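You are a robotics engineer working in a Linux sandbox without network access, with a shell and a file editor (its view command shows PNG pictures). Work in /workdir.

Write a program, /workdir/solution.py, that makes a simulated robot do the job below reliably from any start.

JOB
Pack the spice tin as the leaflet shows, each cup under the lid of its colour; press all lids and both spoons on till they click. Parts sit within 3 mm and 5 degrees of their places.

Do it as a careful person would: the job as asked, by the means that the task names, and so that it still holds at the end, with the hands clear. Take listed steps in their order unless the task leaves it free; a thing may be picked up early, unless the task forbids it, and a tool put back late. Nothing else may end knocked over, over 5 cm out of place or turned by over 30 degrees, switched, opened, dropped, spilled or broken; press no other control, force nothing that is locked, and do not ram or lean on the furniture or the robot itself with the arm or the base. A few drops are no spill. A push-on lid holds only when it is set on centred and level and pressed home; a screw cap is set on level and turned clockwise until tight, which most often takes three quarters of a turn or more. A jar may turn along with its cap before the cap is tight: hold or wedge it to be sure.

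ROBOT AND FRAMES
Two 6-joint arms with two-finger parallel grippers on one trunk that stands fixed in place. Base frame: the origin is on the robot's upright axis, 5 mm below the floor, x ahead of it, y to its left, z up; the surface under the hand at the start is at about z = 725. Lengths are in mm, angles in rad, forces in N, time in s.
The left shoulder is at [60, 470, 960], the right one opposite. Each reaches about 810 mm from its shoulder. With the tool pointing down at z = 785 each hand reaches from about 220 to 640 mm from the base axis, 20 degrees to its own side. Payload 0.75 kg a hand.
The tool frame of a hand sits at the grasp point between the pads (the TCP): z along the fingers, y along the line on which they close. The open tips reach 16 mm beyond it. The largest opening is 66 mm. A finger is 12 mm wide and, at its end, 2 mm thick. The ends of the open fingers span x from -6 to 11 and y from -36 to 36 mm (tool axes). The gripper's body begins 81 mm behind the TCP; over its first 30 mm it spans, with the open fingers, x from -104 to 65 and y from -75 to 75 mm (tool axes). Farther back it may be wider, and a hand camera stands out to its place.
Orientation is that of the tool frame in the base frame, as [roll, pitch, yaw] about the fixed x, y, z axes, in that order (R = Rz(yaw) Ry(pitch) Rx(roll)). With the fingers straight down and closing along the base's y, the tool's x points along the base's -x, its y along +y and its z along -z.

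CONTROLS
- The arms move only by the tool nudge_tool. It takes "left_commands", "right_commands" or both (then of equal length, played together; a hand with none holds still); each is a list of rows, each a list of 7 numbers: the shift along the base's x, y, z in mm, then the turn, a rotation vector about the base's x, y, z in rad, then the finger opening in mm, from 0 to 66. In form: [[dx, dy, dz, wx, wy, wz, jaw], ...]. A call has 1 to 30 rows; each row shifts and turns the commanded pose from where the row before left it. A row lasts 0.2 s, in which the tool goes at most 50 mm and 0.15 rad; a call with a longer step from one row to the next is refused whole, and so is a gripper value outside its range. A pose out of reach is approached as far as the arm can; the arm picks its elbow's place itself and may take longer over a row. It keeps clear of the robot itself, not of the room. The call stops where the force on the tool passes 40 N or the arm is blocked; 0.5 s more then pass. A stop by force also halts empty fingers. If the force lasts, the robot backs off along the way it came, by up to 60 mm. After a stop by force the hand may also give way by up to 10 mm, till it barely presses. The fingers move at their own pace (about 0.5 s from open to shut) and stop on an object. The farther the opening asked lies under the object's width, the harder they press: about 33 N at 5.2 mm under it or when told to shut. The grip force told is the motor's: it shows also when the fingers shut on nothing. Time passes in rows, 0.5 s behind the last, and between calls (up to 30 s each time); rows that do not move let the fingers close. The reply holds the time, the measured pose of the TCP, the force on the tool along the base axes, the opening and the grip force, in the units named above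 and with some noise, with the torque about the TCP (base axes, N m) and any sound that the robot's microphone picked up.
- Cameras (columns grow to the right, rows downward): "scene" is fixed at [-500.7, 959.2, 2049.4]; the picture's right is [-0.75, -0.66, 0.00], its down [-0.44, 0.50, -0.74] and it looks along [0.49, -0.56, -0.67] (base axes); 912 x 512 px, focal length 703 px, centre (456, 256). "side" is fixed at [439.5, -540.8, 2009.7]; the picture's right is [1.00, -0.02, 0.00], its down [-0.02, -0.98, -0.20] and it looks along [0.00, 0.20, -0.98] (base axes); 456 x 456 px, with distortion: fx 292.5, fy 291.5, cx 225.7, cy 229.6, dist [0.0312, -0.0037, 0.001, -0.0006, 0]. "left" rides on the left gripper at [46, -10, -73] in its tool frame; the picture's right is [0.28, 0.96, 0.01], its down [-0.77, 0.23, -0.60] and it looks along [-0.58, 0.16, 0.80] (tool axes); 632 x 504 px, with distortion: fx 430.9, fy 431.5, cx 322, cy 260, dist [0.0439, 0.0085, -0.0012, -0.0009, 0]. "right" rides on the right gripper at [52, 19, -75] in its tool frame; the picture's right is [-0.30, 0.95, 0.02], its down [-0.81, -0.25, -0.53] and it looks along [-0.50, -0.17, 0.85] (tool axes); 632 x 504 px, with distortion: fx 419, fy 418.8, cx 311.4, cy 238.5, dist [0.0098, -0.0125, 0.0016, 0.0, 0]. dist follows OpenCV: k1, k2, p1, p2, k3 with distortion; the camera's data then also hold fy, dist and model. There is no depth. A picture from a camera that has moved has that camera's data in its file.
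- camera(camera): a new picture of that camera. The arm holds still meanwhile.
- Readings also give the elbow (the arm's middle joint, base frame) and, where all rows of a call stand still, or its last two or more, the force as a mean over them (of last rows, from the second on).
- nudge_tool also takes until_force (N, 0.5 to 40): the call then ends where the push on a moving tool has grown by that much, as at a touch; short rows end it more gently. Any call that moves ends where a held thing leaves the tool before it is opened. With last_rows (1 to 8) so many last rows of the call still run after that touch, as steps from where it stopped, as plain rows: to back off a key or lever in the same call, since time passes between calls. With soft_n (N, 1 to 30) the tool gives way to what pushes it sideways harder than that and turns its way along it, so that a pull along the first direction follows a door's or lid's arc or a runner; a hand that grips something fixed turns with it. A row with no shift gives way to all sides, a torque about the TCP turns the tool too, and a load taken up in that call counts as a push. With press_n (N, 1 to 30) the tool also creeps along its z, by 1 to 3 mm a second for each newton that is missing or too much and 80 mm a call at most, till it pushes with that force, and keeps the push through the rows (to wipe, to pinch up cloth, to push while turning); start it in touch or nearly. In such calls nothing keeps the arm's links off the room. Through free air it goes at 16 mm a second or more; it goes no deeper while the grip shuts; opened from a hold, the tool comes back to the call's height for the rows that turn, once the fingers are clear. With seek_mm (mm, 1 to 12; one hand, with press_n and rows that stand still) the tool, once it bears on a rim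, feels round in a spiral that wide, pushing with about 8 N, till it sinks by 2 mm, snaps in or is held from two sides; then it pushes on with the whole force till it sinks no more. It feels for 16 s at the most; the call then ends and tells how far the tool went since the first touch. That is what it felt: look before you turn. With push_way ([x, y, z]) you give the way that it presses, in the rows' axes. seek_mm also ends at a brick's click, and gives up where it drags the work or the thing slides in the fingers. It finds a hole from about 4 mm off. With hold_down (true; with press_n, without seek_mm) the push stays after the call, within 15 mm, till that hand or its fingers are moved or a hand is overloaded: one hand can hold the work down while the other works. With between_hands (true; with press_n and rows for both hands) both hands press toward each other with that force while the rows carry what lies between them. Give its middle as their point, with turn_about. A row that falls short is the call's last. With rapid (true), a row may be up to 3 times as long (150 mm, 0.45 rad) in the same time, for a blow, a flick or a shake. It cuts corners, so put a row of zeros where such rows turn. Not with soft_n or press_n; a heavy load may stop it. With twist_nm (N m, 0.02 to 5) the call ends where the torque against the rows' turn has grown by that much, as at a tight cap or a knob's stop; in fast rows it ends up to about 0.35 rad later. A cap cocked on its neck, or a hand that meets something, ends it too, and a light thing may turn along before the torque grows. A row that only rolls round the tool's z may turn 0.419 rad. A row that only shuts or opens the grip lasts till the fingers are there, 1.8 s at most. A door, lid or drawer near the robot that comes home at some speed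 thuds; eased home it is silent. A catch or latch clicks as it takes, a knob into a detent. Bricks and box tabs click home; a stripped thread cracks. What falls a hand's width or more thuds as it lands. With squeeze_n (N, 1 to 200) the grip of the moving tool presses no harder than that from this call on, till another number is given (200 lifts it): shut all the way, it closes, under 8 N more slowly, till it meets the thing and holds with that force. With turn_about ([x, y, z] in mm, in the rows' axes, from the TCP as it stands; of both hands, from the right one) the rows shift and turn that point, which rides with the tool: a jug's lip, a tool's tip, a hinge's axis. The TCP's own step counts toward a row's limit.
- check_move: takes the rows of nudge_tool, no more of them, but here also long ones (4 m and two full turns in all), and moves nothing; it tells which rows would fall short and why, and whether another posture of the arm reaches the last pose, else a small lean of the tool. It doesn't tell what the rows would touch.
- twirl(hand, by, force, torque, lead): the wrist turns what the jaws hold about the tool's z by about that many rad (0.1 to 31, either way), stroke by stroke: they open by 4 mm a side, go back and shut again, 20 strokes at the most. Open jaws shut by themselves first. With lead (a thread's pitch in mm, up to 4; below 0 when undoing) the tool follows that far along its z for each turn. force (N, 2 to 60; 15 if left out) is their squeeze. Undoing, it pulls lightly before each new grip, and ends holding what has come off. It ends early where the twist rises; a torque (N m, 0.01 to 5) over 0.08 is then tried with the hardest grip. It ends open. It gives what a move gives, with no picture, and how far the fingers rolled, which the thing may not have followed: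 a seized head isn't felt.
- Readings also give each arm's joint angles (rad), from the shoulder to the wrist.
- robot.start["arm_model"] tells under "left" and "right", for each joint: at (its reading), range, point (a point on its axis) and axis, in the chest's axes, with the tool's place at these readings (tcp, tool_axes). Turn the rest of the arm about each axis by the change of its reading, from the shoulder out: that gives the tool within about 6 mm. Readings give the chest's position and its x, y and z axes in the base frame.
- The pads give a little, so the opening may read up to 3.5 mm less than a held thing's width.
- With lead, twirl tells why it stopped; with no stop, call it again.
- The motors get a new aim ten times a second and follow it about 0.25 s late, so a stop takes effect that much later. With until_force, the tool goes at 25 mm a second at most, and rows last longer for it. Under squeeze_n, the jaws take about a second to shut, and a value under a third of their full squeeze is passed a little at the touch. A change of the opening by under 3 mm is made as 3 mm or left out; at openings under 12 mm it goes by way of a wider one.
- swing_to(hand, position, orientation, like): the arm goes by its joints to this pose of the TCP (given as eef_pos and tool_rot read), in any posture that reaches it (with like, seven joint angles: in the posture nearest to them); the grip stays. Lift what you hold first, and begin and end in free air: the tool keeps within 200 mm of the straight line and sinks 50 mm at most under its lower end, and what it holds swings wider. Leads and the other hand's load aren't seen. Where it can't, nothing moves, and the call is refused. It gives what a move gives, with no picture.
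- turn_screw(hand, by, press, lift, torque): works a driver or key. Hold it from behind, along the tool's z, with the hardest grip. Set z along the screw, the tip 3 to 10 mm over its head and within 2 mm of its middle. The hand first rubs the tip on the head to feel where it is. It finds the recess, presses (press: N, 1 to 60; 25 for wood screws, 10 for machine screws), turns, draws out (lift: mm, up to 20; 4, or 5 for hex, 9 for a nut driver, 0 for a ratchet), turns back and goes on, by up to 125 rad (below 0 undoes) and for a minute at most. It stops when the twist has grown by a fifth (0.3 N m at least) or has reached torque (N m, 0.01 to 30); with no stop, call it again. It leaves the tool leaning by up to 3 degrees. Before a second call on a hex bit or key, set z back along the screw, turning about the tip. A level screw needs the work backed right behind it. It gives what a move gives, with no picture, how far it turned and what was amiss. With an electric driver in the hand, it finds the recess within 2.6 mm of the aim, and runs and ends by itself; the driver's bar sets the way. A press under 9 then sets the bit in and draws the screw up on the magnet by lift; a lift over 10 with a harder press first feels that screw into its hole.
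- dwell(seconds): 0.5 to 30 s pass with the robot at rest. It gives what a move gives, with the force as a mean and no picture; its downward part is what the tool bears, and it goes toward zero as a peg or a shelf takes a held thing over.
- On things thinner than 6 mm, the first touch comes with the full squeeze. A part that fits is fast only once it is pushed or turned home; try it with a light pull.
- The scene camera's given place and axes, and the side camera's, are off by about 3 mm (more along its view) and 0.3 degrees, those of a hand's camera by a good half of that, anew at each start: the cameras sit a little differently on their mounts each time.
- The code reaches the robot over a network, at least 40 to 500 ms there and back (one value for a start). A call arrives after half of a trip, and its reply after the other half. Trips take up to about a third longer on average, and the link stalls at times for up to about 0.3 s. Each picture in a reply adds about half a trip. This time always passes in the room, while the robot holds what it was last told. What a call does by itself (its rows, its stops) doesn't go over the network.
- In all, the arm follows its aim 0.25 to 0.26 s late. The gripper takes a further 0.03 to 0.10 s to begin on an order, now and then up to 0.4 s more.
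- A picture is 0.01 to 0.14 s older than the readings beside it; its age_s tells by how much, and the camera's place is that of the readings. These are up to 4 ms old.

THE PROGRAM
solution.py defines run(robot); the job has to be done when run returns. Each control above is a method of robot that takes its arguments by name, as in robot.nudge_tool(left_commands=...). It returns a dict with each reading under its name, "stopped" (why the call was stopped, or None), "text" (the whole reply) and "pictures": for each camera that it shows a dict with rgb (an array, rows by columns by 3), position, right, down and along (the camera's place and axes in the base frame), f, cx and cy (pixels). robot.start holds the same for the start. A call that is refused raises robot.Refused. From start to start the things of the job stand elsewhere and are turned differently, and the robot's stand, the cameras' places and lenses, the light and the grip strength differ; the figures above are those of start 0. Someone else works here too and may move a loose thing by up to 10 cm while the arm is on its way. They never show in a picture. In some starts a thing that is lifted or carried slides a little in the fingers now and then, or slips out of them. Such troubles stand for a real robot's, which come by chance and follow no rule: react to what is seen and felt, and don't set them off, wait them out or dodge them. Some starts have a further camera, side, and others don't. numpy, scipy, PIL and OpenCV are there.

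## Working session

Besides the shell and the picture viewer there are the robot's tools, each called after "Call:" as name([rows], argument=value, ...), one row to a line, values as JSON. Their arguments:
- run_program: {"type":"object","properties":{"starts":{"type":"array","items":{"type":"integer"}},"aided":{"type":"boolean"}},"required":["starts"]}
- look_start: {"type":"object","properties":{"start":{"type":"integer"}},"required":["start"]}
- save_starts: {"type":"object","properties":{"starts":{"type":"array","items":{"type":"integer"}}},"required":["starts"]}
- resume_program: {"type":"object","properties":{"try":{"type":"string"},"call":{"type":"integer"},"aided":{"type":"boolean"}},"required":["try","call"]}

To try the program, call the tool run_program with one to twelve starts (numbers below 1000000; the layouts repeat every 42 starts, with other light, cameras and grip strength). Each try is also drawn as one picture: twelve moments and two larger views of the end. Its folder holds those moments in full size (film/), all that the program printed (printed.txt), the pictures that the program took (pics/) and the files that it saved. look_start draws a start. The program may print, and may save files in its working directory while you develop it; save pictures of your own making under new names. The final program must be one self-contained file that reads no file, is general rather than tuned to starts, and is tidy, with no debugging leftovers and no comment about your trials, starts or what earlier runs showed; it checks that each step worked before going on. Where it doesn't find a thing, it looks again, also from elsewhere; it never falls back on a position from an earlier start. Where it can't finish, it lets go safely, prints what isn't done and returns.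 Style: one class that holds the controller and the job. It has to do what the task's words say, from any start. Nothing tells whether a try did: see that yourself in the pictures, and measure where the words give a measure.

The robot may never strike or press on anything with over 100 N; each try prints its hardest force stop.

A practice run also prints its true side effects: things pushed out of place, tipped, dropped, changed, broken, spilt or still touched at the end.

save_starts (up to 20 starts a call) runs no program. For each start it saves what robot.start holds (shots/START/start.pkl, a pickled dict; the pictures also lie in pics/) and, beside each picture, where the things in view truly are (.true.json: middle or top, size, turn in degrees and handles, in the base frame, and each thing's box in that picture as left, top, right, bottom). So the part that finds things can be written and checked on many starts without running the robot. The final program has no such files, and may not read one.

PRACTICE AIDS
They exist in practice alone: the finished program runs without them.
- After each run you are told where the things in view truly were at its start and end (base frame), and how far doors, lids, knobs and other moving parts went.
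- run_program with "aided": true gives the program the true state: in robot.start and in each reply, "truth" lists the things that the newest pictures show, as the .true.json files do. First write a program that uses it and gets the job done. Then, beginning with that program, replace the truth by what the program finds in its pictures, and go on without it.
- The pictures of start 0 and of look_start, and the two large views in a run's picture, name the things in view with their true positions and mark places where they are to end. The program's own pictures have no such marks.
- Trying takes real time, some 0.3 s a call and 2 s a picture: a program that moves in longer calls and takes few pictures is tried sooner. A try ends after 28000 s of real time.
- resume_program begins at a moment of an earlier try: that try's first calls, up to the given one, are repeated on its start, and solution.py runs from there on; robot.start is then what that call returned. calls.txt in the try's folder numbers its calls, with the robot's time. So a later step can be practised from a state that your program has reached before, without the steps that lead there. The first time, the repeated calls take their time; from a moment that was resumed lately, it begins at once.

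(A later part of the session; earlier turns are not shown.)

```bash
cd /workdir && ls src dev && wc -l src/*.py && cat src/a_head.py src/b_geom.py
```

```text
dev:
a_fric.py
a_str.py
a_str2.py
ba0.py
build.py
ed.py
fing.py
fing2.py
fing3.py
fit0.py
kp.py
lib0.py
mock.py
off.py
plot.py
src_v0
src_v1
t1.py
t2.py
t3.py
t4.py
t5.py
t6.py
t7.py
tomo.py
top.py
x_chk.py
x_cups.py
x_dev.py
x_fric.py
x_glass.py
x_id.py
x_in.py
x_job.py
x_lid.py
x_log.py
x_spoon.py
x_str.py
x_surv.py
x_surv2.py
x_t.py

src:
a_head.py
b_geom.py
c_calib.py
d_vision.py
e_parts.py
g_control.py
h_see.py
i_plan.py
j_skills.py
k_job.py
   43 src/a_head.py
  231 src/b_geom.py
  104 src/c_calib.py
  180 src/d_vision.py
   68 src/e_parts.py
  134 src/g_control.py
  172 src/h_see.py
  158 src/i_plan.py
  231 src/j_skills.py
  108 src/k_job.py
 1429 total
"""Packs the spice tin with two soft arms that are guided by their hand cameras."""
from itertools import product

import cv2
import numpy as np
from scipy import sparse
from scipy.optimize import linear_sum_assignment
from scipy.sparse.csgraph import connected_components
from scipy.spatial import ConvexHull, cKDTree
from scipy.spatial.transform import Rotation

HANDS = ("right", "left")
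JOINTS = [0, 1, 3, 4, 5, 6]  # the readings list a seventh joint that cannot move
UP = np.array([0.0, 0.0, 1.0])
OPEN = 66.0
REACH = 590.0  # of the wrist from the shoulder
EASY_REACH = 570.0  # beyond this, the joints' friction reads as nearly enough force to stop the arm
HIGH = 1085.0  # a tool at this height clears everything on the table
STAND = (182.0, 815.0, 28.0)  # the robot's own plate: its front edge, middle height and half thickness
DETOUR = 4.0  # what setting a part down on its way costs, in the planner's measure of awkwardness
SHIFT = 90.0  # the farthest that the tin is drawn toward the arms
HOPELESS = 150.0  # a carry that costs more is not tried
STIFFNESS = 1000.0 * np.array([200, 265, 400, 150, 100, 100])  # of the joints, in N mm a radian
PLAY = np.array([1.5, 0.8, 0.8, 3.0, 0.8, 3.0]) / 1000  # how far each joint moves till its friction has built up
BENDS = np.array([0, 1, 1, 0, 1, 0])  # the joints that bear the arm's weight
TIP = np.array([3.0, 0.0, 16.5])  # the point between the fingertips, in tool axes
# Sections of a finger: z, its edges in x, and its faces in y from half the opening.
FINGER = np.array([[16.5, -2.0, 8.0, 0.15, 2.3], [-38.5, -21.5, 19.3, 5.5, 25.5],
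                   [-49.0, -25.5, 30.0, 6.5, 27.5], [-61.0, -29.0, 30.0, 7.0, 28.0]])


class Record:
    """A bundle of named values."""

    def __init__(self, **values):
        self.__dict__.update(values)

    def but(self, **changes):
        return Record(**{**vars(self), **changes})


def cheapest(choices):
    return min(choices, key=lambda choice: choice.cost)


# ---------------------------------------------------------------- geometry

def turn(vector):
    """Rotation matrix of a rotation vector."""
    return cv2.Rodrigues(np.asarray(vector, float))[0]


def turn_of(matrix):
    """Rotation vector of a rotation matrix."""
    return Rotation.from_matrix(matrix).as_rotvec()


def norm(a):
    return np.linalg.norm(a, axis=-1)


def wrap(angle):
    return (angle + np.pi) % (2 * np.pi) - np.pi


def way(angle):
    """Level unit vectors for headings."""
    return np.stack([np.cos(angle), np.sin(angle), np.zeros(np.shape(angle))], -1)


def heading_of(vector):
    return np.arctan2(vector[..., 1], vector[..., 0])


def tool_axes(heading, lean):
    """Fingers down with their tips swung by lean toward heading; they close level, across it."""
    return turn(UP * heading) @ turn([0, -lean, 0]) @ np.diag([-1.0, 1.0, -1.0])


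def forward(arm, q):
    """Tool place, tool axes and Jacobian at the joint angles q."""
    R, t = np.eye(3), np.zeros(3)
    axes, points = np.empty((6, 3)), np.empty((6, 3))
    for i, (axis, point, angle) in enumerate(zip(arm.hinges, arm.points, q - arm.q0)):
        axes[i], points[i] = R @ axis, R @ point + t
        R = R @ turn(axis * angle)
        t = points[i] - R @ point
    p = R @ arm.p0 + t
    return p, R @ arm.R0, np.vstack([np.cross(axes, p - points).T, axes.T])


def inverse(arm, p, R, seed, any_heading=False):
    """Joint angles near the seed that come closest to the tool pose."""
    q, weight = seed.copy(), np.array([1, 1, 1, 300, 300, 0.0 if any_heading else 150.0])
    for _ in range(80):
        at, axes, J = forward(arm, q)
        rest = R @ axes.T
        miss = np.r_[p - at, rest[2, 1], -rest[2, 0], np.arctan2(rest[1, 0] - rest[0, 1], rest[0, 0] + rest[1, 1])]
        J = J * weight[:, None]
        step = np.linalg.solve(J.T @ J + 30 * np.eye(6), J.T @ (miss * weight) + 5 * (seed - q))
        q = np.clip(q + step / max(1, np.abs(step).max() / 0.25), *arm.limits)
        if norm(step) < 1e-4:
            break
    return q


def posture(arm, p, R):
    """Rough joint angles for a tool pose, with the elbow up and the forearm unrolled."""
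    wrist = p - arm.tool_length * R[:, 2] - arm.shoulder
    heading, rise = heading_of(wrist), np.arcsin(wrist[2] / norm(wrist))
    bend = np.arccos(min(norm(wrist) / arm.span, 0.99))
    dip = np.arctan2(-R[2, 2], R[:, 2] @ way(heading))
    return np.array([arm.side * heading, np.pi / 2 - bend - rise - arm.straight, arm.straight + 2 * bend, 0,
                     dip - bend + rise, arm.side * wrap(heading + np.pi / 2 - heading_of(R[:, 1]))])


def bearing(arm, place):
    return heading_of(place - arm.shoulder)


def stretch(arm, p, R):
    """How far the wrist lies from the shoulder at a tool pose."""
    return norm(p - arm.tool_length * R[..., 2] - arm.shoulder)


def in_reach(arm, p, R, reach=EASY_REACH):
    """A tool place, drawn toward the shoulder as far as the arm needs."""
    for _ in range(200):
        if stretch(arm, p, R) > reach:
            p = p - 2 * way(bearing(arm, p))
    return p


def lean_for(arm, lean):
    """The given lean, unless the arm has a load to keep level."""
    return np.arctan2(-arm.hold_axes[0, 2], -arm.hold_axes[2, 2]) if arm.load else lean


def holds(arm):
    """Whether a load still keeps the fingers from where they were sent."""
    return arm.load is not None and arm.width - arm.jaw > 2.5


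def gaze(arm, spot, height, swing, lean):
    """A tool pose at a given height whose camera has the spot in sight, beside the fingers."""
    axes = tool_axes(bearing(arm, spot) + swing * arm.side, lean_for(arm, lean))
    ray, eye = axes @ arm.eye_axes @ [0, -0.2, 1], axes @ arm.eye
    place = spot + ray * (height + eye[2] - spot[2]) / ray[2] - eye
    place[0] = max(place[0], 260)
    return in_reach(arm, place, axes), axes


def lead(arm, q, sense):
    """How far each joint's aim lies ahead of the joint while it moves in the given sense."""
    lever = np.abs(forward(arm, q)[2][2]) / 500
    friction = np.array([0.0015, 0.004 + 0.015 * lever[1], 0.004, 0.001, 0.003, 0.0015])
    return sense * friction - lever * [0, 0.024, 0.011, 0, 0, 0]


def arm_of(start, hand):
    """The record of one arm: its model, its calibration and what it was last told."""
    model, chest = start["arm_model"][hand], np.array(start["chest position"])
    axes = np.array(model["axis"])[JOINTS]
    arm = Record(hand=hand, q0=np.array(model["at"])[JOINTS], hinges=axes / norm(axes)[:, None],
                 points=np.array(model["point"])[JOINTS] + chest, p0=np.array(model["tcp"]) + chest,
                 R0=turn(turn_of(np.array(model["tool_axes"]).T)),
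                 limits=np.array(model["range"])[JOINTS].T + [[0.02], [-0.02]])
    arm.shoulder, elbow, wrist = arm.points[[1, 2, 4]]
    arm.side = -np.sign(arm.shoulder[1])  # the left arm mirrors the right one
    upper, fore = elbow - arm.shoulder, wrist - elbow
    arm.straight = arm.q0[2] - np.arccos(upper @ fore / norm(upper) / norm(fore))
    arm.limits[0, 2] = arm.straight + 0.25
    arm.span, arm.tool_length = norm(upper) + norm(fore), norm(arm.p0 - wrist)
    place, lens = camera_pose(start["pictures"][hand])
    arm.eye, arm.eye_axes = arm.R0.T @ (place - arm.p0), arm.R0.T @ lens
    arm.errors = np.zeros(12)  # joint zeros, then the camera's shift and turn on its bracket
    arm.q, arm.aim, arm.sense = arm.q0.copy(), arm.q0.copy(), np.zeros(6)
    arm.spare, arm.doubt = np.zeros(6), 3.0  # the lead that the model misses, and how little that is known
    arm.jaw, arm.width, arm.load, arm.parked = OPEN, OPEN, None, False
    return arm


def joints_of(arm, reply):
    """The joint readings, sharpened by the finer reading of the tool's place."""
    q = np.array(reply[arm.hand + "_joint angles"])[JOINTS]
    p, R, J = forward(arm, q)
    read = Rotation.from_euler("xyz", reply[arm.hand + "_tool_rot"]).as_matrix()
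    weight = np.repeat([1 / 0.1, 1 / 0.0006], 3)
    miss, J = np.r_[reply[arm.hand + "_eef_pos"] - p, turn_of(read @ R.T)] * weight, J * weight[:, None]
    return q + np.linalg.solve(J.T @ J + np.eye(6) / 0.0006 ** 2, J.T @ miss)


# ---------------------------------------------------------------- cameras

def camera_pose(picture):
    axes = np.c_[picture["right"], picture["down"], picture["along"]]
    return np.array(picture["position"], float), turn(turn_of(axes))


def view_of(picture, arm):
    """A hand's picture, freed of distortion, with the joint angles at which it was taken."""
    f, rgb = picture["f"], np.ascontiguousarray(picture["rgb"])
    K = np.array([[f, 0, picture["cx"]], [0, picture.get("fy", f), picture["cy"]], [0, 0, 1]], float)
    maps = cv2.initUndistortRectifyMap(K, np.array(picture.get("dist", np.zeros(5)), float), None, K,
                                       rgb.shape[1::-1], cv2.CV_32FC1)
    inside = np.pad(np.ones(np.subtract(rgb.shape[:2], 6), np.uint8), 3)
    view = Record(rgb=cv2.remap(rgb, *maps, cv2.INTER_CUBIC, borderMode=cv2.BORDER_REPLICATE).astype(np.float32),
                  clear=cv2.remap(inside, *maps, cv2.INTER_NEAREST) & inside,
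                  K=K, arm=arm, slop=np.zeros(6), q=arm.q.copy(), width=arm.width)
    place, lens = camera_pose(picture)
    p, R, J = forward(arm, view.q)
    axes = lens @ arm.eye_axes.T
    weight = np.repeat([1 / 0.1, 1 / 0.0004], 3)
    miss, J = np.r_[place - axes @ arm.eye - p, turn_of(axes @ R.T)] * weight, J * weight[:, None]
    view.q += np.linalg.solve(J.T @ J + np.eye(6) / 0.001 ** 2, J.T @ miss)
    pose_view(view)
    return view


def pose_view(view):
    """Puts the tool and the camera of a view where the calibration says that they were."""
    arm = view.arm
    p, axes, view.J = forward(arm, view.q + arm.errors[:6])
    view.p, view.axes = p + view.slop[:3], turn(view.slop[3:]) @ axes
    eye, lens = bracket(arm)
    view.C, view.R = view.p + view.axes @ eye, view.axes @ lens


def bracket(arm):
    """The calibrated place and axes of a hand's camera in its tool frame."""
    twist = turn(arm.errors[9:])
    return twist @ arm.eye + arm.errors[6:9], twist @ arm.eye_axes


def project(view, points):
    local = (points - view.C) @ view.R @ view.K.T
    return np.clip(local[..., :2] / np.maximum(local[..., 2:], 1.0), -20000, 20000)


def hide(view, corners, margin):
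    """Marks what a convex body covers in a view as not to be looked at."""
    hull = cv2.convexHull(project(view, corners).round().astype(np.int32))
    cv2.fillConvexPoly(view.clear, hull, 0)
    cv2.polylines(view.clear, [hull], True, 0, 2 * margin + 1)


def finger_corners(opening):
    """Corners by finger, section and corner, in tool axes."""
    return np.array([[[(x, side * (y + opening / 2), cut[0]) for x in cut[1:3] for y in cut[3:]]
                      for cut in FINGER] for side in (-1, 1)])


def hand_points(opening):
    """Points on the fingers and on the gripper's body, in tool axes."""
    corners = finger_corners(opening)
    corners = np.concatenate([corners, corners[:, :, 1::2].mean(2, keepdims=True)], 2)
    shares = np.linspace(0, 1, 14)[:, None, None, None] ** 1.3
    fingers = corners[:, 0] + shares * (corners[:, 1] - corners[:, 0])
    body = [(x, y * half, z) for x, half, z in ((70, 38, -55), (38, 80, -65), (0, 80, -65), (-38, 80, -65), (-108, 40, -70))
            for y in (-1, -0.5, 0, 0.5, 1)]
    return np.vstack([fingers.reshape(-1, 3), corners[:, 2:].reshape(-1, 3), body])


def hide_fingers(view, margin):
    for finger in finger_corners(view.width) @ view.axes.T + view.p:
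        for i in range(len(finger) - 1):
            hide(view, np.vstack(finger[i:i + 2]), margin)


def sample(view, pixels):
    """Colours at a grid of pixels, and which of them are in sight."""
    pixels = pixels.astype(np.float32)
    return (cv2.remap(view.rgb, pixels, None, cv2.INTER_LINEAR, borderMode=cv2.BORDER_REPLICATE),
            cv2.remap(view.clear, pixels, None, cv2.INTER_NEAREST) > 0)
```

```bash
cd /workdir && cat src/g_control.py src/j_skills.py
```

```text
class Trouble(Exception):
    """A step did not work out."""


class Packer:
    """Moves the arms, keeps track of the parts and packs the tin."""

    def __init__(self, robot):
        self.robot = robot
        self.arms = self.right, self.left = [arm_of(robot.start, hand) for hand in HANDS]
        self.views, self.parts, self.trays, self.clicks = [], [], [], 0
        self.heading = 0.0  # from the tin's middle to the first cup of the ring
        self.read(robot.start)

    # ------------------------------------------------------------ the controller

    def read(self, reply):
        for arm in self.arms:
            arm.q, arm.width = joints_of(arm, reply), reply[arm.hand + "_gripper_width"]
            arm.p, arm.axes, arm.J = forward(arm, arm.q + arm.errors[:6])
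            arm.force = np.array(reply[arm.hand + "_ft_force"])
        self.listen(reply)

    def listen(self, reply):
        self.clicks += any(sound in str(reply.get("heard")) for sound in ("snap", "click"))
        return reply

    def send(self, arm, aims):
        """Leads the commanded pose through the given joint angles."""
        rows, (p, R, _) = [], forward(arm, arm.aim)
        for aim in aims:
            at, axes, _ = forward(arm, aim)
            step = np.r_[at - p, turn_of(axes @ R.T)]
            parts = 1 + int(max(norm(step[:3]) / 49, norm(step[3:]) / 0.145))
            rows += [(step / parts).tolist() + [float(arm.jaw)]] * parts
            p, R = at, axes
        arm.aim, arm.parked = aims[-1], False
        for first in range(0, len(rows), 30):
            reply = self.robot.nudge_tool(**{arm.hand + "_commands": rows[first:first + 30]})
            self.read(reply)
            if reply["stopped"]:
                arm.aim, arm.sense, arm.doubt = arm.q, np.zeros(6), 0.0
                raise Trouble(f"the {arm.hand} arm was stopped: {reply['stopped']}")

    def follow(self, arm, path, rest=1):
        """Moves along joint angles, leading each joint by what its friction holds it back."""
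        aims, q, gain = [], arm.q, arm.doubt / (1 + arm.doubt)
        spare = BENDS * (arm.spare + gain * (arm.aim - q - lead(arm, q, arm.sense) - arm.spare))
        arm.sense, arm.doubt = BENDS * arm.sense, gain + 0.1 + np.abs(path[-1] - q)[:3].max() / 0.06
        for goal in path:
            arm.sense = np.clip(arm.sense + (goal - q) / PLAY, -1, 1)
            arm.spare = spare * np.exp(-np.abs(goal - arm.q) / 0.25)
            aims.append(goal + lead(arm, goal, arm.sense) + arm.spare)
            q = goal
        self.send(arm, aims + aims[-1:] * rest)

    def move(self, arm, *legs, rest=1):
        """Goes in straight lines through legs of place, axes and millimetres a row."""
        path, q = [], arm.q + arm.errors[:6]
        for place, axes, pace in legs:
            p, R, _ = forward(arm, q)
            goal = inverse(arm, place, axes, q if norm(place - p) + 200 * norm(turn_of(axes @ R.T)) < 120
                           else posture(arm, place, axes))
            count = 1 + int(max(norm(place - p), 300 * np.abs(goal - q)[3:].max()) / pace)
            for share in np.arange(1, count) / count:
                tilt = turn(share * np.cross(R[:, 2], axes[:, 2])) @ R
                path.append(inverse(arm, p + share * (place - p), tilt, q + share * (goal - q), any_heading=True))
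            path.append(goal)
            q = goal
        self.follow(arm, [q - arm.errors[:6] for q in path], rest)
        if norm(arm.p - place) > 30:
            raise Trouble(f"the {arm.hand} arm fell short")

    def set_jaws(self, arm, opening):
        rows = 2 + int(abs(opening - arm.width) / 25)
        arm.jaw = min(opening, OPEN)
        self.send(arm, [arm.aim] * rows)

    def guide(self, arm, point, goal, axes, heights, tolerance):
        """Lets a point that rides with the tool down by stages, lining it up over a goal on the way.

        It stops where something holds it up. Returns where the point has got to, from the goal.
        """
        miss = arm.p + arm.axes @ point - goal
        for height in heights:
            drop = miss[2] - height
            if drop < 0.7:
                continue
            askew, pace = norm(turn_of(axes @ arm.axes.T)) > 0.025 * tolerance, np.clip(drop / 3, 2, 12)
            if askew or norm(miss[:2]) > tolerance or arm.sense[1] < 1:
                R = axes if askew else arm.axes
                self.move(arm, (goal + UP * height - R @ point, R, pace))
            else:
                p, R, _ = forward(arm, arm.aim)
                depths = np.r_[np.arange(pace, drop, pace), drop, drop]
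                self.send(arm, [inverse(arm, p - UP * depth, R, arm.aim) for depth in depths])
            miss = arm.p + arm.axes @ point - goal
            if miss[2] > height + 3.5:
                arm.doubt = 0.0
                break
        return miss

    def rise(self, arm, height):
        """Lifts the tool, slowly and straight at first."""
        self.move(arm, (arm.p + UP * 12, arm.axes, 4),
                  (in_reach(arm, arm.p + UP * height, arm.axes, REACH), arm.axes, 20))

    def travel(self, arm, place, axes):
        """Goes to a pose over the top of the work, with the other arm out of the way."""
        self.park(self.arms[arm is self.right])
        level, pace = HIGH if arm.parked else self.table + 150, 32 if arm.load else 45
        legs = [(in_reach(arm, p * [1, 1, 0] + UP * level, R), R, pace)
                for p, R in ((arm.p, arm.axes), (place, axes)) if p[2] < level - 10]
        self.move(arm, *legs, (in_reach(arm, place, axes), axes, pace))

    def park(self, arm):
        if not arm.parked:
            heading, lean = 0.45 * arm.side, lean_for(arm, 0.0)
            self.move(arm, (in_reach(arm, arm.p * [1, 1, 0] + UP * HIGH, arm.axes), arm.axes, 45),
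                      (arm.shoulder * [1, 1, 0] + 300 * way(heading) + UP * HIGH, tool_axes(heading, lean), 45))
            arm.parked = True

    def synchronise(self, arm):
        """Sets the commanded pose, which cannot be read, to a known one."""
        aim = arm.q + lead(arm, arm.q, arm.sense)
        p, R, _ = forward(arm, aim)
        try:
            self.read(self.robot.swing_to(hand=arm.hand, position=p.tolist(), like=np.insert(aim, 2, 0).tolist(),
                                          orientation=Rotation.from_matrix(R).as_euler("xyz").tolist()))
            arm.aim = aim
        except self.robot.Refused:
            pass

    # ------------------------------------------------------------ the places in the tin

    def slot(self, index):
        """Where the foot of a cup belongs."""
        outward = way(self.heading + (index - 1) * np.pi / 3) * (index > 0)
        return self.tin.at + self.size * (UP * TIN_FLOOR + RING * outward)

    def gap_for(self, thing, place):
        """The spot near its place where a cup or a lid best passes its neighbours and the wall."""
        spots, radius = place + np.mgrid[-4:4.1:0.2, -4:4.1:0.2, 0:1].reshape(3, -1).T, thing.kind.radius * self.size
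        room = [BORE * self.size - radius - norm((spots - self.tin.at)[:, :2])]
        room += [norm((spots - other.at)[:, :2]) - 2 * radius for other in self.parts if other.packed and other.kind is thing.kind]
        return spots[np.argmin((np.maximum(1.6 - np.array(room), 0) ** 2).sum(0) + 0.2 * norm(spots - place) ** 2)]

    def clips(self, glass):
        """The sites of the two spoons on the glass lid."""
        axes = glass.axes @ turn(UP * np.pi * (glass.axes[:, 1] @ way(self.heading) > 0))
        return [Record(at=glass.at + self.size * axes @ [0, y, SPOON_SEAT], axes=axes, packed=True) for y in (-CLIP, CLIP)]

    def base_of(self, thing):
        """What a part is set on."""
        return self.cups[self.lids.index(thing)] if thing.kind is LID else self.glass if thing.kind is SPOON else self.tin

    def goals(self, thing):
        """The sites at which a part counts as packed."""
        if thing.kind is SPOON:
            return [self.clips(self.glass)[self.spoons.index(thing)]]
        if thing.kind is GLASS:
            return [Record(at=self.tin.at + UP * GLASS_SEAT * self.size, axes=turn(UP * (self.heading + angle)), packed=True)
                    for angle in (-np.pi / 2, np.pi / 2)]
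        place = self.slot(self.cups.index(thing)) if thing.kind is CUP else self.base_of(thing).at + UP * LID_SEAT * self.size
        return [Record(at=self.gap_for(thing, place), axes=np.eye(3), packed=True)]

    def tops(self):
        """What shows of each packed cup: its lid, or else the cup."""
        return [lid if lid.packed else cup for cup, lid in zip(self.cups, self.lids) if cup.packed]

    def see_tin(self, views):
        """Fits the tin with what is packed to close views, as a whole and one by one. Returns the things found."""
        shown = [self.glass] if self.glass.packed else [self.tin] + self.tops()
        outline = np.vstack([np.c_[edges[:, :3] @ thing.axes.T + (thing.at - self.tin.at) / self.size,
                                   edges[:, 3:6] @ thing.axes.T, edges[:, 6]]
                             for thing in shown for edges in [thing.kind.outline]])
        whole = Record(at=np.r_[self.tin.at[:2], self.table], axes=np.eye(3), size=self.size)
        support, seen = fit(views, whole, [2.5, 2.5, 1, 0, 0, 0, 0], outline, whole)
        if support < 0.55 or seen * len(outline) < 30:
            return []
        self.adopt(self.tin, whole)
        found = [self.tin]
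        for thing in shown:
            trial = thing.but()
            support, seen = fit(views, trial, [1.3, 1.3, 0, 0, 0, 0.02, 0], tin=whole)
            if support > 0.65 and seen > 0.3:
                thing.at, thing.axes = trial.at, trial.axes
                found.append(thing)
        for cup, lid in zip(self.cups, self.lids):
            if lid.packed:
                cup.at = lid.at - UP * LID_SEAT * self.size
        turns = [wrap(heading_of(cup.at - self.tin.at) - heading_of(self.slot(i) - self.tin.at))
                 for i, cup in enumerate(self.cups) if i and cup.packed]
        self.heading += np.mean(turns or 0)
        return found

    # ------------------------------------------------------------ handling the parts

    def inspect(self, arm, thing, tips, axes):
        """Finds a thing from a short way back along the fingers."""
        arm.jaw = OPEN
        self.travel(arm, tips - axes @ [-5, 0, 60 + thing.kind.radius], axes)
        self.synchronise(arm)
        views = [self.look(arm)]
        if not (thing in self.see_tin(views) if thing.packed else self.locate(views, thing)):
            before = thing.at
            self.seek(self.tin if thing.packed else thing)
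            if norm(thing.at - before) > 5:
                raise Trouble(f"the {thing.name} was moved")
            self.travel(arm, tips - axes @ [-5, 0, 60 + thing.kind.radius], axes)

    def reach_for(self, arm, thing, axes, tips, opening):
        """Brings the fingertips straight down to a place on a thing."""
        top, place, arm.jaw = thing.at[2] + thing.kind.height * self.size - tips[2], tips - axes @ TIP, opening
        self.move(arm, (in_reach(arm, place + UP * (top + 30), axes, REACH), axes, 20), (place + UP * (top + 11), axes, 8))
        miss = self.guide(arm, TIP, tips, axes, (top + 6, top + 2, 3, 0), 1.0)
        if miss[2] > 2 or norm(miss[:2]) > 3:
            self.rise(arm, 40)
            raise Trouble(f"the fingers did not get down to the {thing.name}")

    def drag_tin(self, goal):
        """Hooks the shut fingers inside the tin's rim and draws it along."""
        tin, onward = self.tin, way(heading_of(goal - self.tin.at))
        hook = self.size * (66 * onward + 48 * UP)
        arm, poses = self.free_arm(tin.at + hook), CUP.grips[0].axes.reshape(-1, 3, 3)
        axes = poses[self.pose_costs(arm, tin.at + hook, poses, 0, tin).argmin()]
        self.inspect(arm, tin, tin.at + hook * UP, axes)
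        self.reach_for(arm, tin, axes, tin.at + hook, 0)
        shift = (goal - tin.at) * [1, 1, 0]
        self.move(arm, (arm.p + shift + 9 * onward, axes, 4))
        self.adopt(tin, Record(at=tin.at + shift, axes=tin.axes))
        self.move(arm, (arm.p - 5 * onward + UP * 3, axes, 3), (arm.p + UP * 40, axes, 10))
        self.seek(tin)

    def grasp(self, thing, carry):
        arm, grip, axes, expected = carry.arm, carry.grip, carry.take, thing.axes
        self.inspect(arm, thing, self.grip_point(grip, thing, axes) + axes @ [20, 0, -15] * (thing.kind is SPOON), axes)
        if thing.kind in (GLASS, SPOON):
            change = heading_of((thing.axes @ expected.T)[:, 0])
            if abs(change) > 0.15:
                raise Trouble(f"the {thing.name} has turned")
            axes = turn(UP * change) @ axes
        width = grip.width * self.size
        self.reach_for(arm, thing, axes, *self.opening_for(thing, width, self.grip_point(grip, thing, axes), axes))
        self.set_jaws(arm, max(width - 9, 0))
        arm.load, arm.grip = thing, grip
        arm.hold, arm.hold_axes = arm.axes.T @ (thing.at - arm.p) * [1, 0, 1], axes.T @ thing.axes
        if not holds(arm) or abs(arm.width - width) > 5:
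            self.release(arm, thing)
            raise Trouble(f"the fingers missed the {thing.name}")

    def hold_pose(self, arm, site, axes):
        """The tool's axes, near the given ones, at which its load stands as at the site."""
        level = site.axes @ arm.hold_axes.T
        if arm.load.kind in (CUP, LID):
            level = turn(UP * (heading_of(axes[:, 1]) - heading_of(level[:, 1]))) @ level
        return level

    def vantage(self, arm, view, site, place, axes):
        """The tool place near the given one from which a site shows best past the load in the view."""
        base = self.base_of(arm.load)
        edge = base.at + base.size * base.kind.outline[:, :3] @ base.axes.T
        edge = edge[norm((edge - site.at)[:, :2]) < (55 if base is self.glass else np.inf)]
        places = place + np.mgrid[-130:131:10, -130:131:10, 0:1].reshape(3, -1).T
        seen = sample(view, project(view, (edge - places[:, None]) @ axes @ view.axes.T + view.p))[1].mean(1)
        costs = self.pose_costs(arm, places + axes @ TIP, np.tile(axes, (len(places), 1, 1)), arm.width, arm.load)
        costs = np.minimum(costs, 500) + 0.3 * np.maximum(self.overhang(places + axes @ arm.hold) + 20, 0)
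        return places[np.argmax(np.minimum(seen, 0.85) - 0.002 * norm(places - place) - costs / 20)]

    def bring(self, carry):
        """Carries the load over its site. Returns the site as a close look shows it, and the tool's axes for it."""
        arm, site, thing = carry.arm, carry.site, carry.arm.load
        self.rise(arm, 55)
        height = max(self.tin.at[2] + TIN.height * self.size + (50 if thing.kind is SPOON else 22), site.at[2] + 45)
        place = np.r_[site.at[:2], height] - carry.leave @ arm.hold
        if site.packed:
            place = self.vantage(arm, self.see_load(arm)[0], site, place, carry.leave)
        self.travel(arm, place, carry.leave)
        view, seen = self.see_load(arm)
        if site.packed:
            if not seen:
                raise Trouble(f"the {thing.name} sits askew in the fingers")
            if not self.see_tin([view]):
                before = self.tin.at
                self.seek(self.tin)
                site.at = site.at + self.tin.at - before
                raise Trouble("the tin was moved")
            site = min(self.goals(thing), key=lambda goal: norm(goal.at - site.at) + np.abs(goal.axes - site.axes).sum())
        axes = self.hold_pose(arm, site, carry.leave)
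        if stretch(arm, site.at - axes @ arm.hold, axes) > REACH + 3:
            raise Trouble(f"the {thing.name} cannot be set down as it is held")
        inward = (self.tin.at - site.at) * [0.06, 0.06, 0] * (site.packed and thing.kind is not SPOON)
        self.move(arm, (in_reach(arm, np.r_[site.at[:2], height - 8] + inward - axes @ arm.hold, axes, REACH), axes, 15))
        self.guide(arm, arm.hold, site.at + inward * 0.7, axes, [thing.kind.entry * self.size * site.packed + 12], 1.0)
        return site, axes

    def line_up(self, arm, site, axes):
        """Lets the load down till it is just over its site and in line with it. Returns how far it has yet to sink."""
        entry = arm.load.kind.entry * self.size
        for tolerance in (0.7, 0.9, 1.1, 1.4):
            miss = self.guide(arm, arm.hold, site.at + UP * entry, axes, (9, 6.5, 4, 2), 0.5)
            if norm(miss[:2]) < tolerance and miss[2] < 4:
                return entry
            self.move(arm, (arm.p + UP * 16, axes, 5), (arm.p + UP * 10, axes, 3))
        raise Trouble(f"the {arm.load.name} could not be lined up")

    def sink_cup(self, arm, site, axes):
        """Lowers a cup to the tin's floor or, between others, till the fingertips are just over their rims."""
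        cup, entry = arm.load, self.line_up(arm, site, axes)
        before = arm.hold_axes[:, 2]
        if (self.guide(arm, arm.hold, site.at, axes, [entry - 8], 2.0)[2] > entry - 4
                or not self.see_load(arm)[1] or norm(arm.hold_axes[:, 2] - before) > 0.1):
            raise Trouble(f"the {cup.name} caught on its neighbours")
        tips = ((finger_corners(arm.width) - arm.hold) @ axes[2]).min()
        least = (entry + 1 - tips) * (len(self.tops()) > 1)
        self.guide(arm, arm.hold, self.slot(self.cups.index(cup)), axes, least + np.array([9, 6, 3, 0]), 0.6)

    def press(self, arm, point, goal, clicks):
        """Bears down harder and harder, keeping a point that rides with the tool over the goal, till there is a click."""
        slack, arm.doubt = arm.aim - arm.q, 0.0
        for _ in range(16):
            if self.clicks > clicks or arm.force[2] > 30:
                break
            lever, J = arm.axes @ point, arm.J.copy()
            J[:3] += np.cross(J[3:].T, lever).T
            aside = np.linalg.solve(J, np.r_[0.7 * (goal - arm.p - lever)[:2], 0, 0, 0, 0])
            self.send(arm, [arm.aim + aside - 3 * J[2] / STIFFNESS] * 2)
        self.send(arm, [arm.q + slack] * 2)

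    def click_home(self, arm, site, axes):
        clicks = self.clicks
        self.line_up(arm, site, axes)
        self.guide(arm, arm.hold, site.at, axes, [1.0], 2.0)
        self.attempt(self.press, arm, arm.hold, site.at, clicks)
        if self.clicks == clicks:
            raise Trouble(f"the {arm.load.name} did not click")

    def settle(self, arm, tolerance):
        """Eases a cup that is held by its lid to its slot."""
        slot, axes, height = self.slot(self.lids.index(arm.load)), arm.axes, arm.p[2] + 1.5
        for _ in range(5):
            if norm((arm.p + arm.axes @ arm.hold - slot)[:2]) > tolerance:
                self.move(arm, (np.r_[(slot - axes @ arm.hold)[:2], height], axes, 2))

    def release(self, arm, site):
        thing, arm.load = arm.load, None
        thing.at, thing.axes, thing.packed = np.r_[(arm.p + arm.axes @ arm.hold)[:2], site.at[2]], site.axes, site.packed
        self.set_jaws(arm, arm.grip.width * self.size + arm.grip.room)
        self.rise(arm, 40)

    def put(self, carry):
        arm, thing = carry.arm, carry.arm.load
        site, axes = self.bring(carry)
        if not site.packed:
            if self.guide(arm, arm.hold, site.at, axes, (4, -1), 3.0)[2] > 5:
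                raise Trouble(f"something is in the way of the {thing.name}")
        elif thing.kind is CUP:
            self.sink_cup(arm, site, axes)
        else:
            self.click_home(arm, site, axes)
            if thing.kind is LID:
                self.attempt(self.settle, arm, 1.2)
        self.release(arm, site)
```

```bash
cd /workdir && cat src/k_job.py src/h_see.py
```

```text
    # ------------------------------------------------------------ the job

    def attempt(self, step, *values):
        """Runs a step. False if it met with trouble."""
        try:
            step(*values)
        except Trouble as trouble:
            self.trouble = trouble
            return False
        return True

    def draw_tin_near(self):
        for _ in range(3):
            place = self.place_for_tin()
            if self.glass.packed or norm(place - self.tin.at) < 8:
                return
            self.attempt(self.drag_tin, place)

    def set_aside(self, back):
        """Puts the load back where it was taken, or else on a free spot."""
        arm = back.arm
        for spot in [back.site.at, *self.resting_spots(arm.load, arm, arm)]:
            if holds(arm):
                self.attempt(self.put, back.but(site=back.site.but(at=spot)))

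    def transfer(self, thing):
        """Brings a part to its place, or a stage nearer to it."""
        self.draw_tin_near()
        carry = cheapest(self.plans(thing, self.goals(thing)))
        if carry.cost > HOPELESS:
            raise Trouble(f"the {thing.name} cannot be reached")
        arm = carry.arm
        self.grasp(thing, carry)
        back = carry.but(site=thing.but(), leave=arm.axes)
        for _ in range(3):
            if holds(arm):
                self.attempt(self.put, carry)
        if holds(arm):
            self.set_aside(back)
        if arm.load:
            thing.at, arm.load = np.r_[(arm.p + arm.axes @ arm.hold)[:2], self.table + TRAY_FLOOR], None
            self.attempt(self.rise, arm, 40)
            self.seek(thing)
        elif thing.packed and thing.kind is CUP and thing not in self.review([0.0]) and thing not in self.review():
            thing.packed = False
            self.seek(thing)

    def pack(self, things):
        for thing in things:
            for _ in range(7):
                if not thing.packed:
                    self.attempt(self.transfer, thing)
            if not thing.packed:
                raise self.trouble

    def look_at_tin(self, swings=(-0.4, 0.4)):
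        return self.sweep(self.free_arm(self.tin.at), [(self.tin.at, self.table + 175, swing, 0.25) for swing in swings])

    def review(self, swings=(-0.4, 0.4)):
        """Looks the tin over. Returns the things found."""
        found = self.see_tin(self.look_at_tin(swings))
        if not found:
            self.seek(self.tin)
            found = self.see_tin(self.look_at_tin())
        return found

    def straighten(self, lid):
        carry = cheapest(self.best_carry(lid, *[self.grip_costs(arm, lid, lid)] * 2) for arm in self.arms)
        self.grasp(lid, carry)
        self.attempt(self.settle, carry.arm, 0.8)
        self.release(carry.arm, lid)

    def tidy(self):
        """Eases cups that stand off their places back to them."""
        for _ in range(6):
            self.review()
            misses = [norm((cup.at - self.slot(i))[:2]) for i, cup in enumerate(self.cups)]
            if max(misses) < 1.7:
                return
            self.attempt(self.straighten, self.lids[np.argmax(misses)])

    def check_spoons(self):
        views = self.look_at_tin()
        self.see_tin(views)
        for spoon in self.spoons:
            clip = min(self.clips(self.glass), key=lambda clip: norm(clip.at - spoon.at))
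            spoon.packed = self.locate(views, spoon) and norm(spoon.at - clip.at) < 3

    def run(self):
        try:
            self.survey()
            self.draw_tin_near()
            self.choose_heading()
            self.pack(self.cups + self.lids)
            self.tidy()
            self.pack([self.glass] + self.spoons)
            self.check_spoons()
            self.pack(self.spoons)
        except Trouble as trouble:
            left = ", ".join(thing.name for thing in self.parts if not thing.packed)
            print(f"Stopped because {trouble}. Not packed: {left or 'all parts'}.")
        for arm in sorted(self.arms, key=lambda arm: arm.parked):
            self.attempt(self.park, arm)


def run(robot):
    Packer(robot).run()

    # ------------------------------------------------------------ seeing

    def look(self, arm):
        view = view_of(self.listen(self.robot.camera(camera=arm.hand))["pictures"][arm.hand], arm)
        hide_fingers(view, 8)
        return view

    def sweep(self, arm, gazes):
        """Takes a picture for each spot, height, swing and lean."""
        views, arm.jaw = [], arm.jaw if arm.load else OPEN
        for spot, height, swing, lean in gazes:
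            self.attempt(self.travel, arm, *gaze(arm, np.r_[spot[:2], self.table], height, swing, lean))
            views.append(self.look(arm))
        return views

    def floor(self, place):
        """The height of the table or the tray at a place."""
        return self.table + TRAY_FLOOR * any(self.outside(tray, place) < 0 for tray in self.trays)

    @staticmethod
    def outside(tray, places):
        return (np.abs((places - tray.at) @ tray.axes)[..., :2] - tray.half).max(-1)

    def search(self, views, kind, middle, half, count, rough=False):
        """Things of a kind that stand at about the height of middle, with their edges fitted."""
        found = detect(views, kind, self.size, middle, half, count)
        for thing in found:
            near = nearest_views(views, thing)
            if kind is GLASS:
                thing.axes = (detect(near, GLASS_CLIPS, self.size, thing.at, 3) + [thing])[0].axes
            slack = [1.5, 1.5, 2.5 if rough else 1, 0, 0, 0.02, 0.012 if rough else 0.002]
            thing.support, thing.seen = fit(near, thing, slack, tin=self.tin if self.in_tin(thing) else None)
            thing.colour, thing.packed = colour_of(near, thing), False
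        return [thing for thing in found if thing.support + thing.score > 0.9 and thing.seen > 0.25]

    def in_tin(self, thing):
        return thing.kind in (CUP, LID) and norm((thing.at - self.tin.at)[:2]) < BORE * self.size

    def find_tin_and_trays(self, side):
        """Looks over the whole table from high up."""
        for arm in self.arms:
            self.views += self.sweep(arm, [((x, -arm.side * y), HIGH, side * swing, lean) for x, y, swing, lean in (
                (400, 470, -0.6, -0.3), (560, 450, 0.5, -0.1), (560, 270, -0.8, 0.0), (380, 280, 0.9, -0.3),
                (370, 80, -0.5, -0.2), (540, 60, 0.4, 0.1), (450, -120, -0.3, 0.15))])
        calibrate(self.arms, self.views)
        tins = [tin for z in range(696, 745, 8) for size in np.arange(0.9, 1.11, 0.025)
                for tin in detect(self.views, TIN, size, np.array([450.0, -70.0, z]), 320)]
        self.tin = max(tins, key=lambda tin: tin.score, default=None)
        if not tins or self.tin.score < 0.4:
            raise Trouble("the tin was not found")
        fit(nearest_views(self.views, self.tin), self.tin, [2, 2, 4, 0, 0, 0, 0.02], TIN.mark)
        self.table, self.size = self.tin.at[2], self.tin.size
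        self.trays = (detect(self.views, CUP_TRAY, 1.0, self.tin.at + [0, -250, 0], 200)
                      + detect(self.views, LID_TRAY, self.size, self.tin.at + [0, 330, 0], 220))
        if len(self.trays) < 2:
            raise Trouble("the trays were not found")

    def find_parts(self, side):
        """Looks at the work from closer by, calibrates the arms on it and names the parts."""
        tin, cups, lids = self.tin.at, self.trays[0].at, self.trays[1].at + 90 * self.trays[1].axes[:, 1]
        for arm, own, other in ((self.left, lids, tin), (self.right, cups, (tin + lids) / 2)):
            self.views += self.sweep(arm, [(spot, self.table + height, side * swing, lean) for spot, height, swing, lean in (
                (other, 230, 0.3, 0.45), (tin, 150, -0.2, 0.5), (tin, 190, 0.8, 0.1), ((tin + own) / 2, 170, -1.1, 0.0),
                ((tin + own) / 2, 200, 1.3, -0.25), (own, 150, 0.0, 0.3), (own, 170, -0.7, -0.25), (own, 200, 0.7, -0.1))])
        points = calibrate(self.arms, self.views)
        fit(nearest_views(self.views, self.tin), self.tin, [3, 3, 3, 0, 0, 0, 0.01], TIN.mark)
        self.table = self.tin.at[2]
        cups, lids, glass, spoons = [
            self.search(self.views, kind, np.r_[self.trays[kind is not CUP].at[:2], self.table + TRAY_FLOOR], half, count, True)
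            for kind, half, count in ((CUP, 260, 9), (LID, 330, 9), (GLASS, 240, 1), (SPOON, 330, 2))]
        if min(len(cups), len(lids)) < 7 or len(glass + spoons) < 3:
            raise Trouble(f"only {len(cups)} cups, {len(lids + glass)} lids and {len(spoons)} spoons were found")
        self.cups, self.lids = sort_by_colour(cups, CUP.colours), sort_by_colour(lids, LID.colours)
        self.glass, self.spoons = glass[0], spoons
        self.parts = self.cups + self.lids + glass + spoons
        self.size = np.median([thing.size for thing in self.cups + self.lids + glass * 7])
        names = [f"{colour} {what}" for what in ("cup", "lid") for colour in COLOURS]
        for thing, name in zip(self.parts + [self.tin], names + ["glass lid", "first spoon", "second spoon", "tin"]):
            thing.name, thing.size, thing.packed = name, self.size, thing is self.tin
            near = nearest_views(self.views, thing)
            fit(near, thing, [0.7, 0.7, 0.7, 0, 0, 0.005, 0])
            thing.colour = colour_of(near, thing)
        self.table = self.tin.at[2]
        for tray in self.trays:
            tray.at[2] = self.table
            fit_tray(self.views, tray)
        self.area = work_area(self.views, self.tin.at, self.trays)
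        apart = np.min([self.outside(tray, points) for tray in self.trays] + [norm((points - tin)[:, :2]) - 100], 0)
        tall = points[:, 2] > self.table + np.where(apart > 0, 15, 80)
        self.clutter = cKDTree(points[tall & (points[:, 2] < HIGH - 50)])

    def survey(self):
        self.table = 720.0
        for arm in self.arms:
            self.park(arm)
            self.synchronise(arm)
        for step in (self.find_tin_and_trays, self.find_parts):
            try:
                step(1)
            except Trouble:
                step(-0.6)

    def free_arm(self, place):
        """The arm without a load that is nearest to a place."""
        return min(self.arms, key=lambda arm: (arm.load is not None, norm(place - arm.shoulder)))

    def sightings(self, views, thing, middle, half):
        """Whatever has a thing's shape within half of middle, but for the parts that are known to be there."""
        return [found for found in self.search(views, thing.kind, middle, half, 1 + min(int(half / 15), 9))
                if all(norm(other.at - found.at) > 20 for other in self.parts
                       if other is not thing and other.kind is thing.kind)]

    def has_colour(self, found, thing):
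        """Whether the colour of a sighting is nearer to a thing's than to that of any other cup or lid."""
        def apart(other):
            change = found.colour - other.colour
            return norm(change - 0.7 * change.mean())

        rivals = [other for other in self.cups + self.lids if other.kind is thing.kind and not other.packed]
        return apart(thing) <= min([0.45] + [apart(other) for other in rivals])

    def adopt(self, thing, found):
        """Sets a thing on a sighting. The tin takes along what is packed in it."""
        for other in self.parts:
            if thing is self.tin and other.packed:
                other.at = other.at + found.at - thing.at
        flip = thing.kind is GLASS and found.axes[:, 0] @ thing.axes[:, 0] < 0
        thing.at, thing.axes = found.at, found.axes @ turn(UP * np.pi * flip)

    def locate(self, views, thing):
        """Sets a thing where the views show it, close to where it is thought to be. True if it is there."""
        for found in self.sightings(views, thing, thing.at, 12):
            self.adopt(thing, found)
            return True
        return False

    def find_again(self, views, thing, spot):
        """Sets a thing where the views show it, anywhere around a spot. True if it is there."""
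        levels = [self.table] if thing is self.tin else [self.table + 3, self.goals(thing)[0].at[2] + 3]
        found = [found for level in levels for found in self.sightings(views, thing, np.r_[spot[:2], level], 220)
                 if found.score + found.support > 1.05 and (thing is self.tin or self.has_colour(found, thing))]
        if found:
            self.adopt(thing, max(found, key=lambda found: found.score + found.support))
        return bool(found)

    def seek(self, thing):
        """Looks for a thing that is not where it was: near by at first, then all over the work."""
        views, busy = [], [thing] + [arm.load for arm in self.arms]
        for spot in [thing.at, self.tin.at] + [tray.at for tray in self.trays]:
            views += self.sweep(self.free_arm(spot), [(spot, self.table + 260, swing, 0.1) for swing in (-0.7, 0.7)])
            if self.find_again(views, thing, spot):
                break
        else:
            raise Trouble(f"the {thing.name} was not found")
        for other in self.parts:
            if not (other.packed or other in busy or norm(other.at - spot) > 170 or self.locate(views, other)):
                self.find_again(views, other, spot)

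    def see_load(self, arm):
        """Measures how the load sits in the fingers. Returns the view, with the load masked out, and if it was seen."""
        view, thing = self.look(arm), arm.load
        if not holds(arm):
            raise Trouble(f"the {thing.name} slipped from the fingers")
        for slack in (1.0, 2.5, 5.0):
            thing.at, thing.axes = view.p + view.axes @ arm.hold, view.axes @ arm.hold_axes
            if fit([view], thing, slack * np.array([1.5, 1.5, 1.5, 0.025, 0.025, 0.015, 0]))[0] > 0.55:
                arm.hold, arm.hold_axes = view.axes.T @ (thing.at - view.p), view.axes.T @ thing.axes
                for piece in thing.kind.opaque:
                    hide(view, thing.at + thing.size * piece @ thing.axes.T, 4)
                return view, True
        return view, False
```

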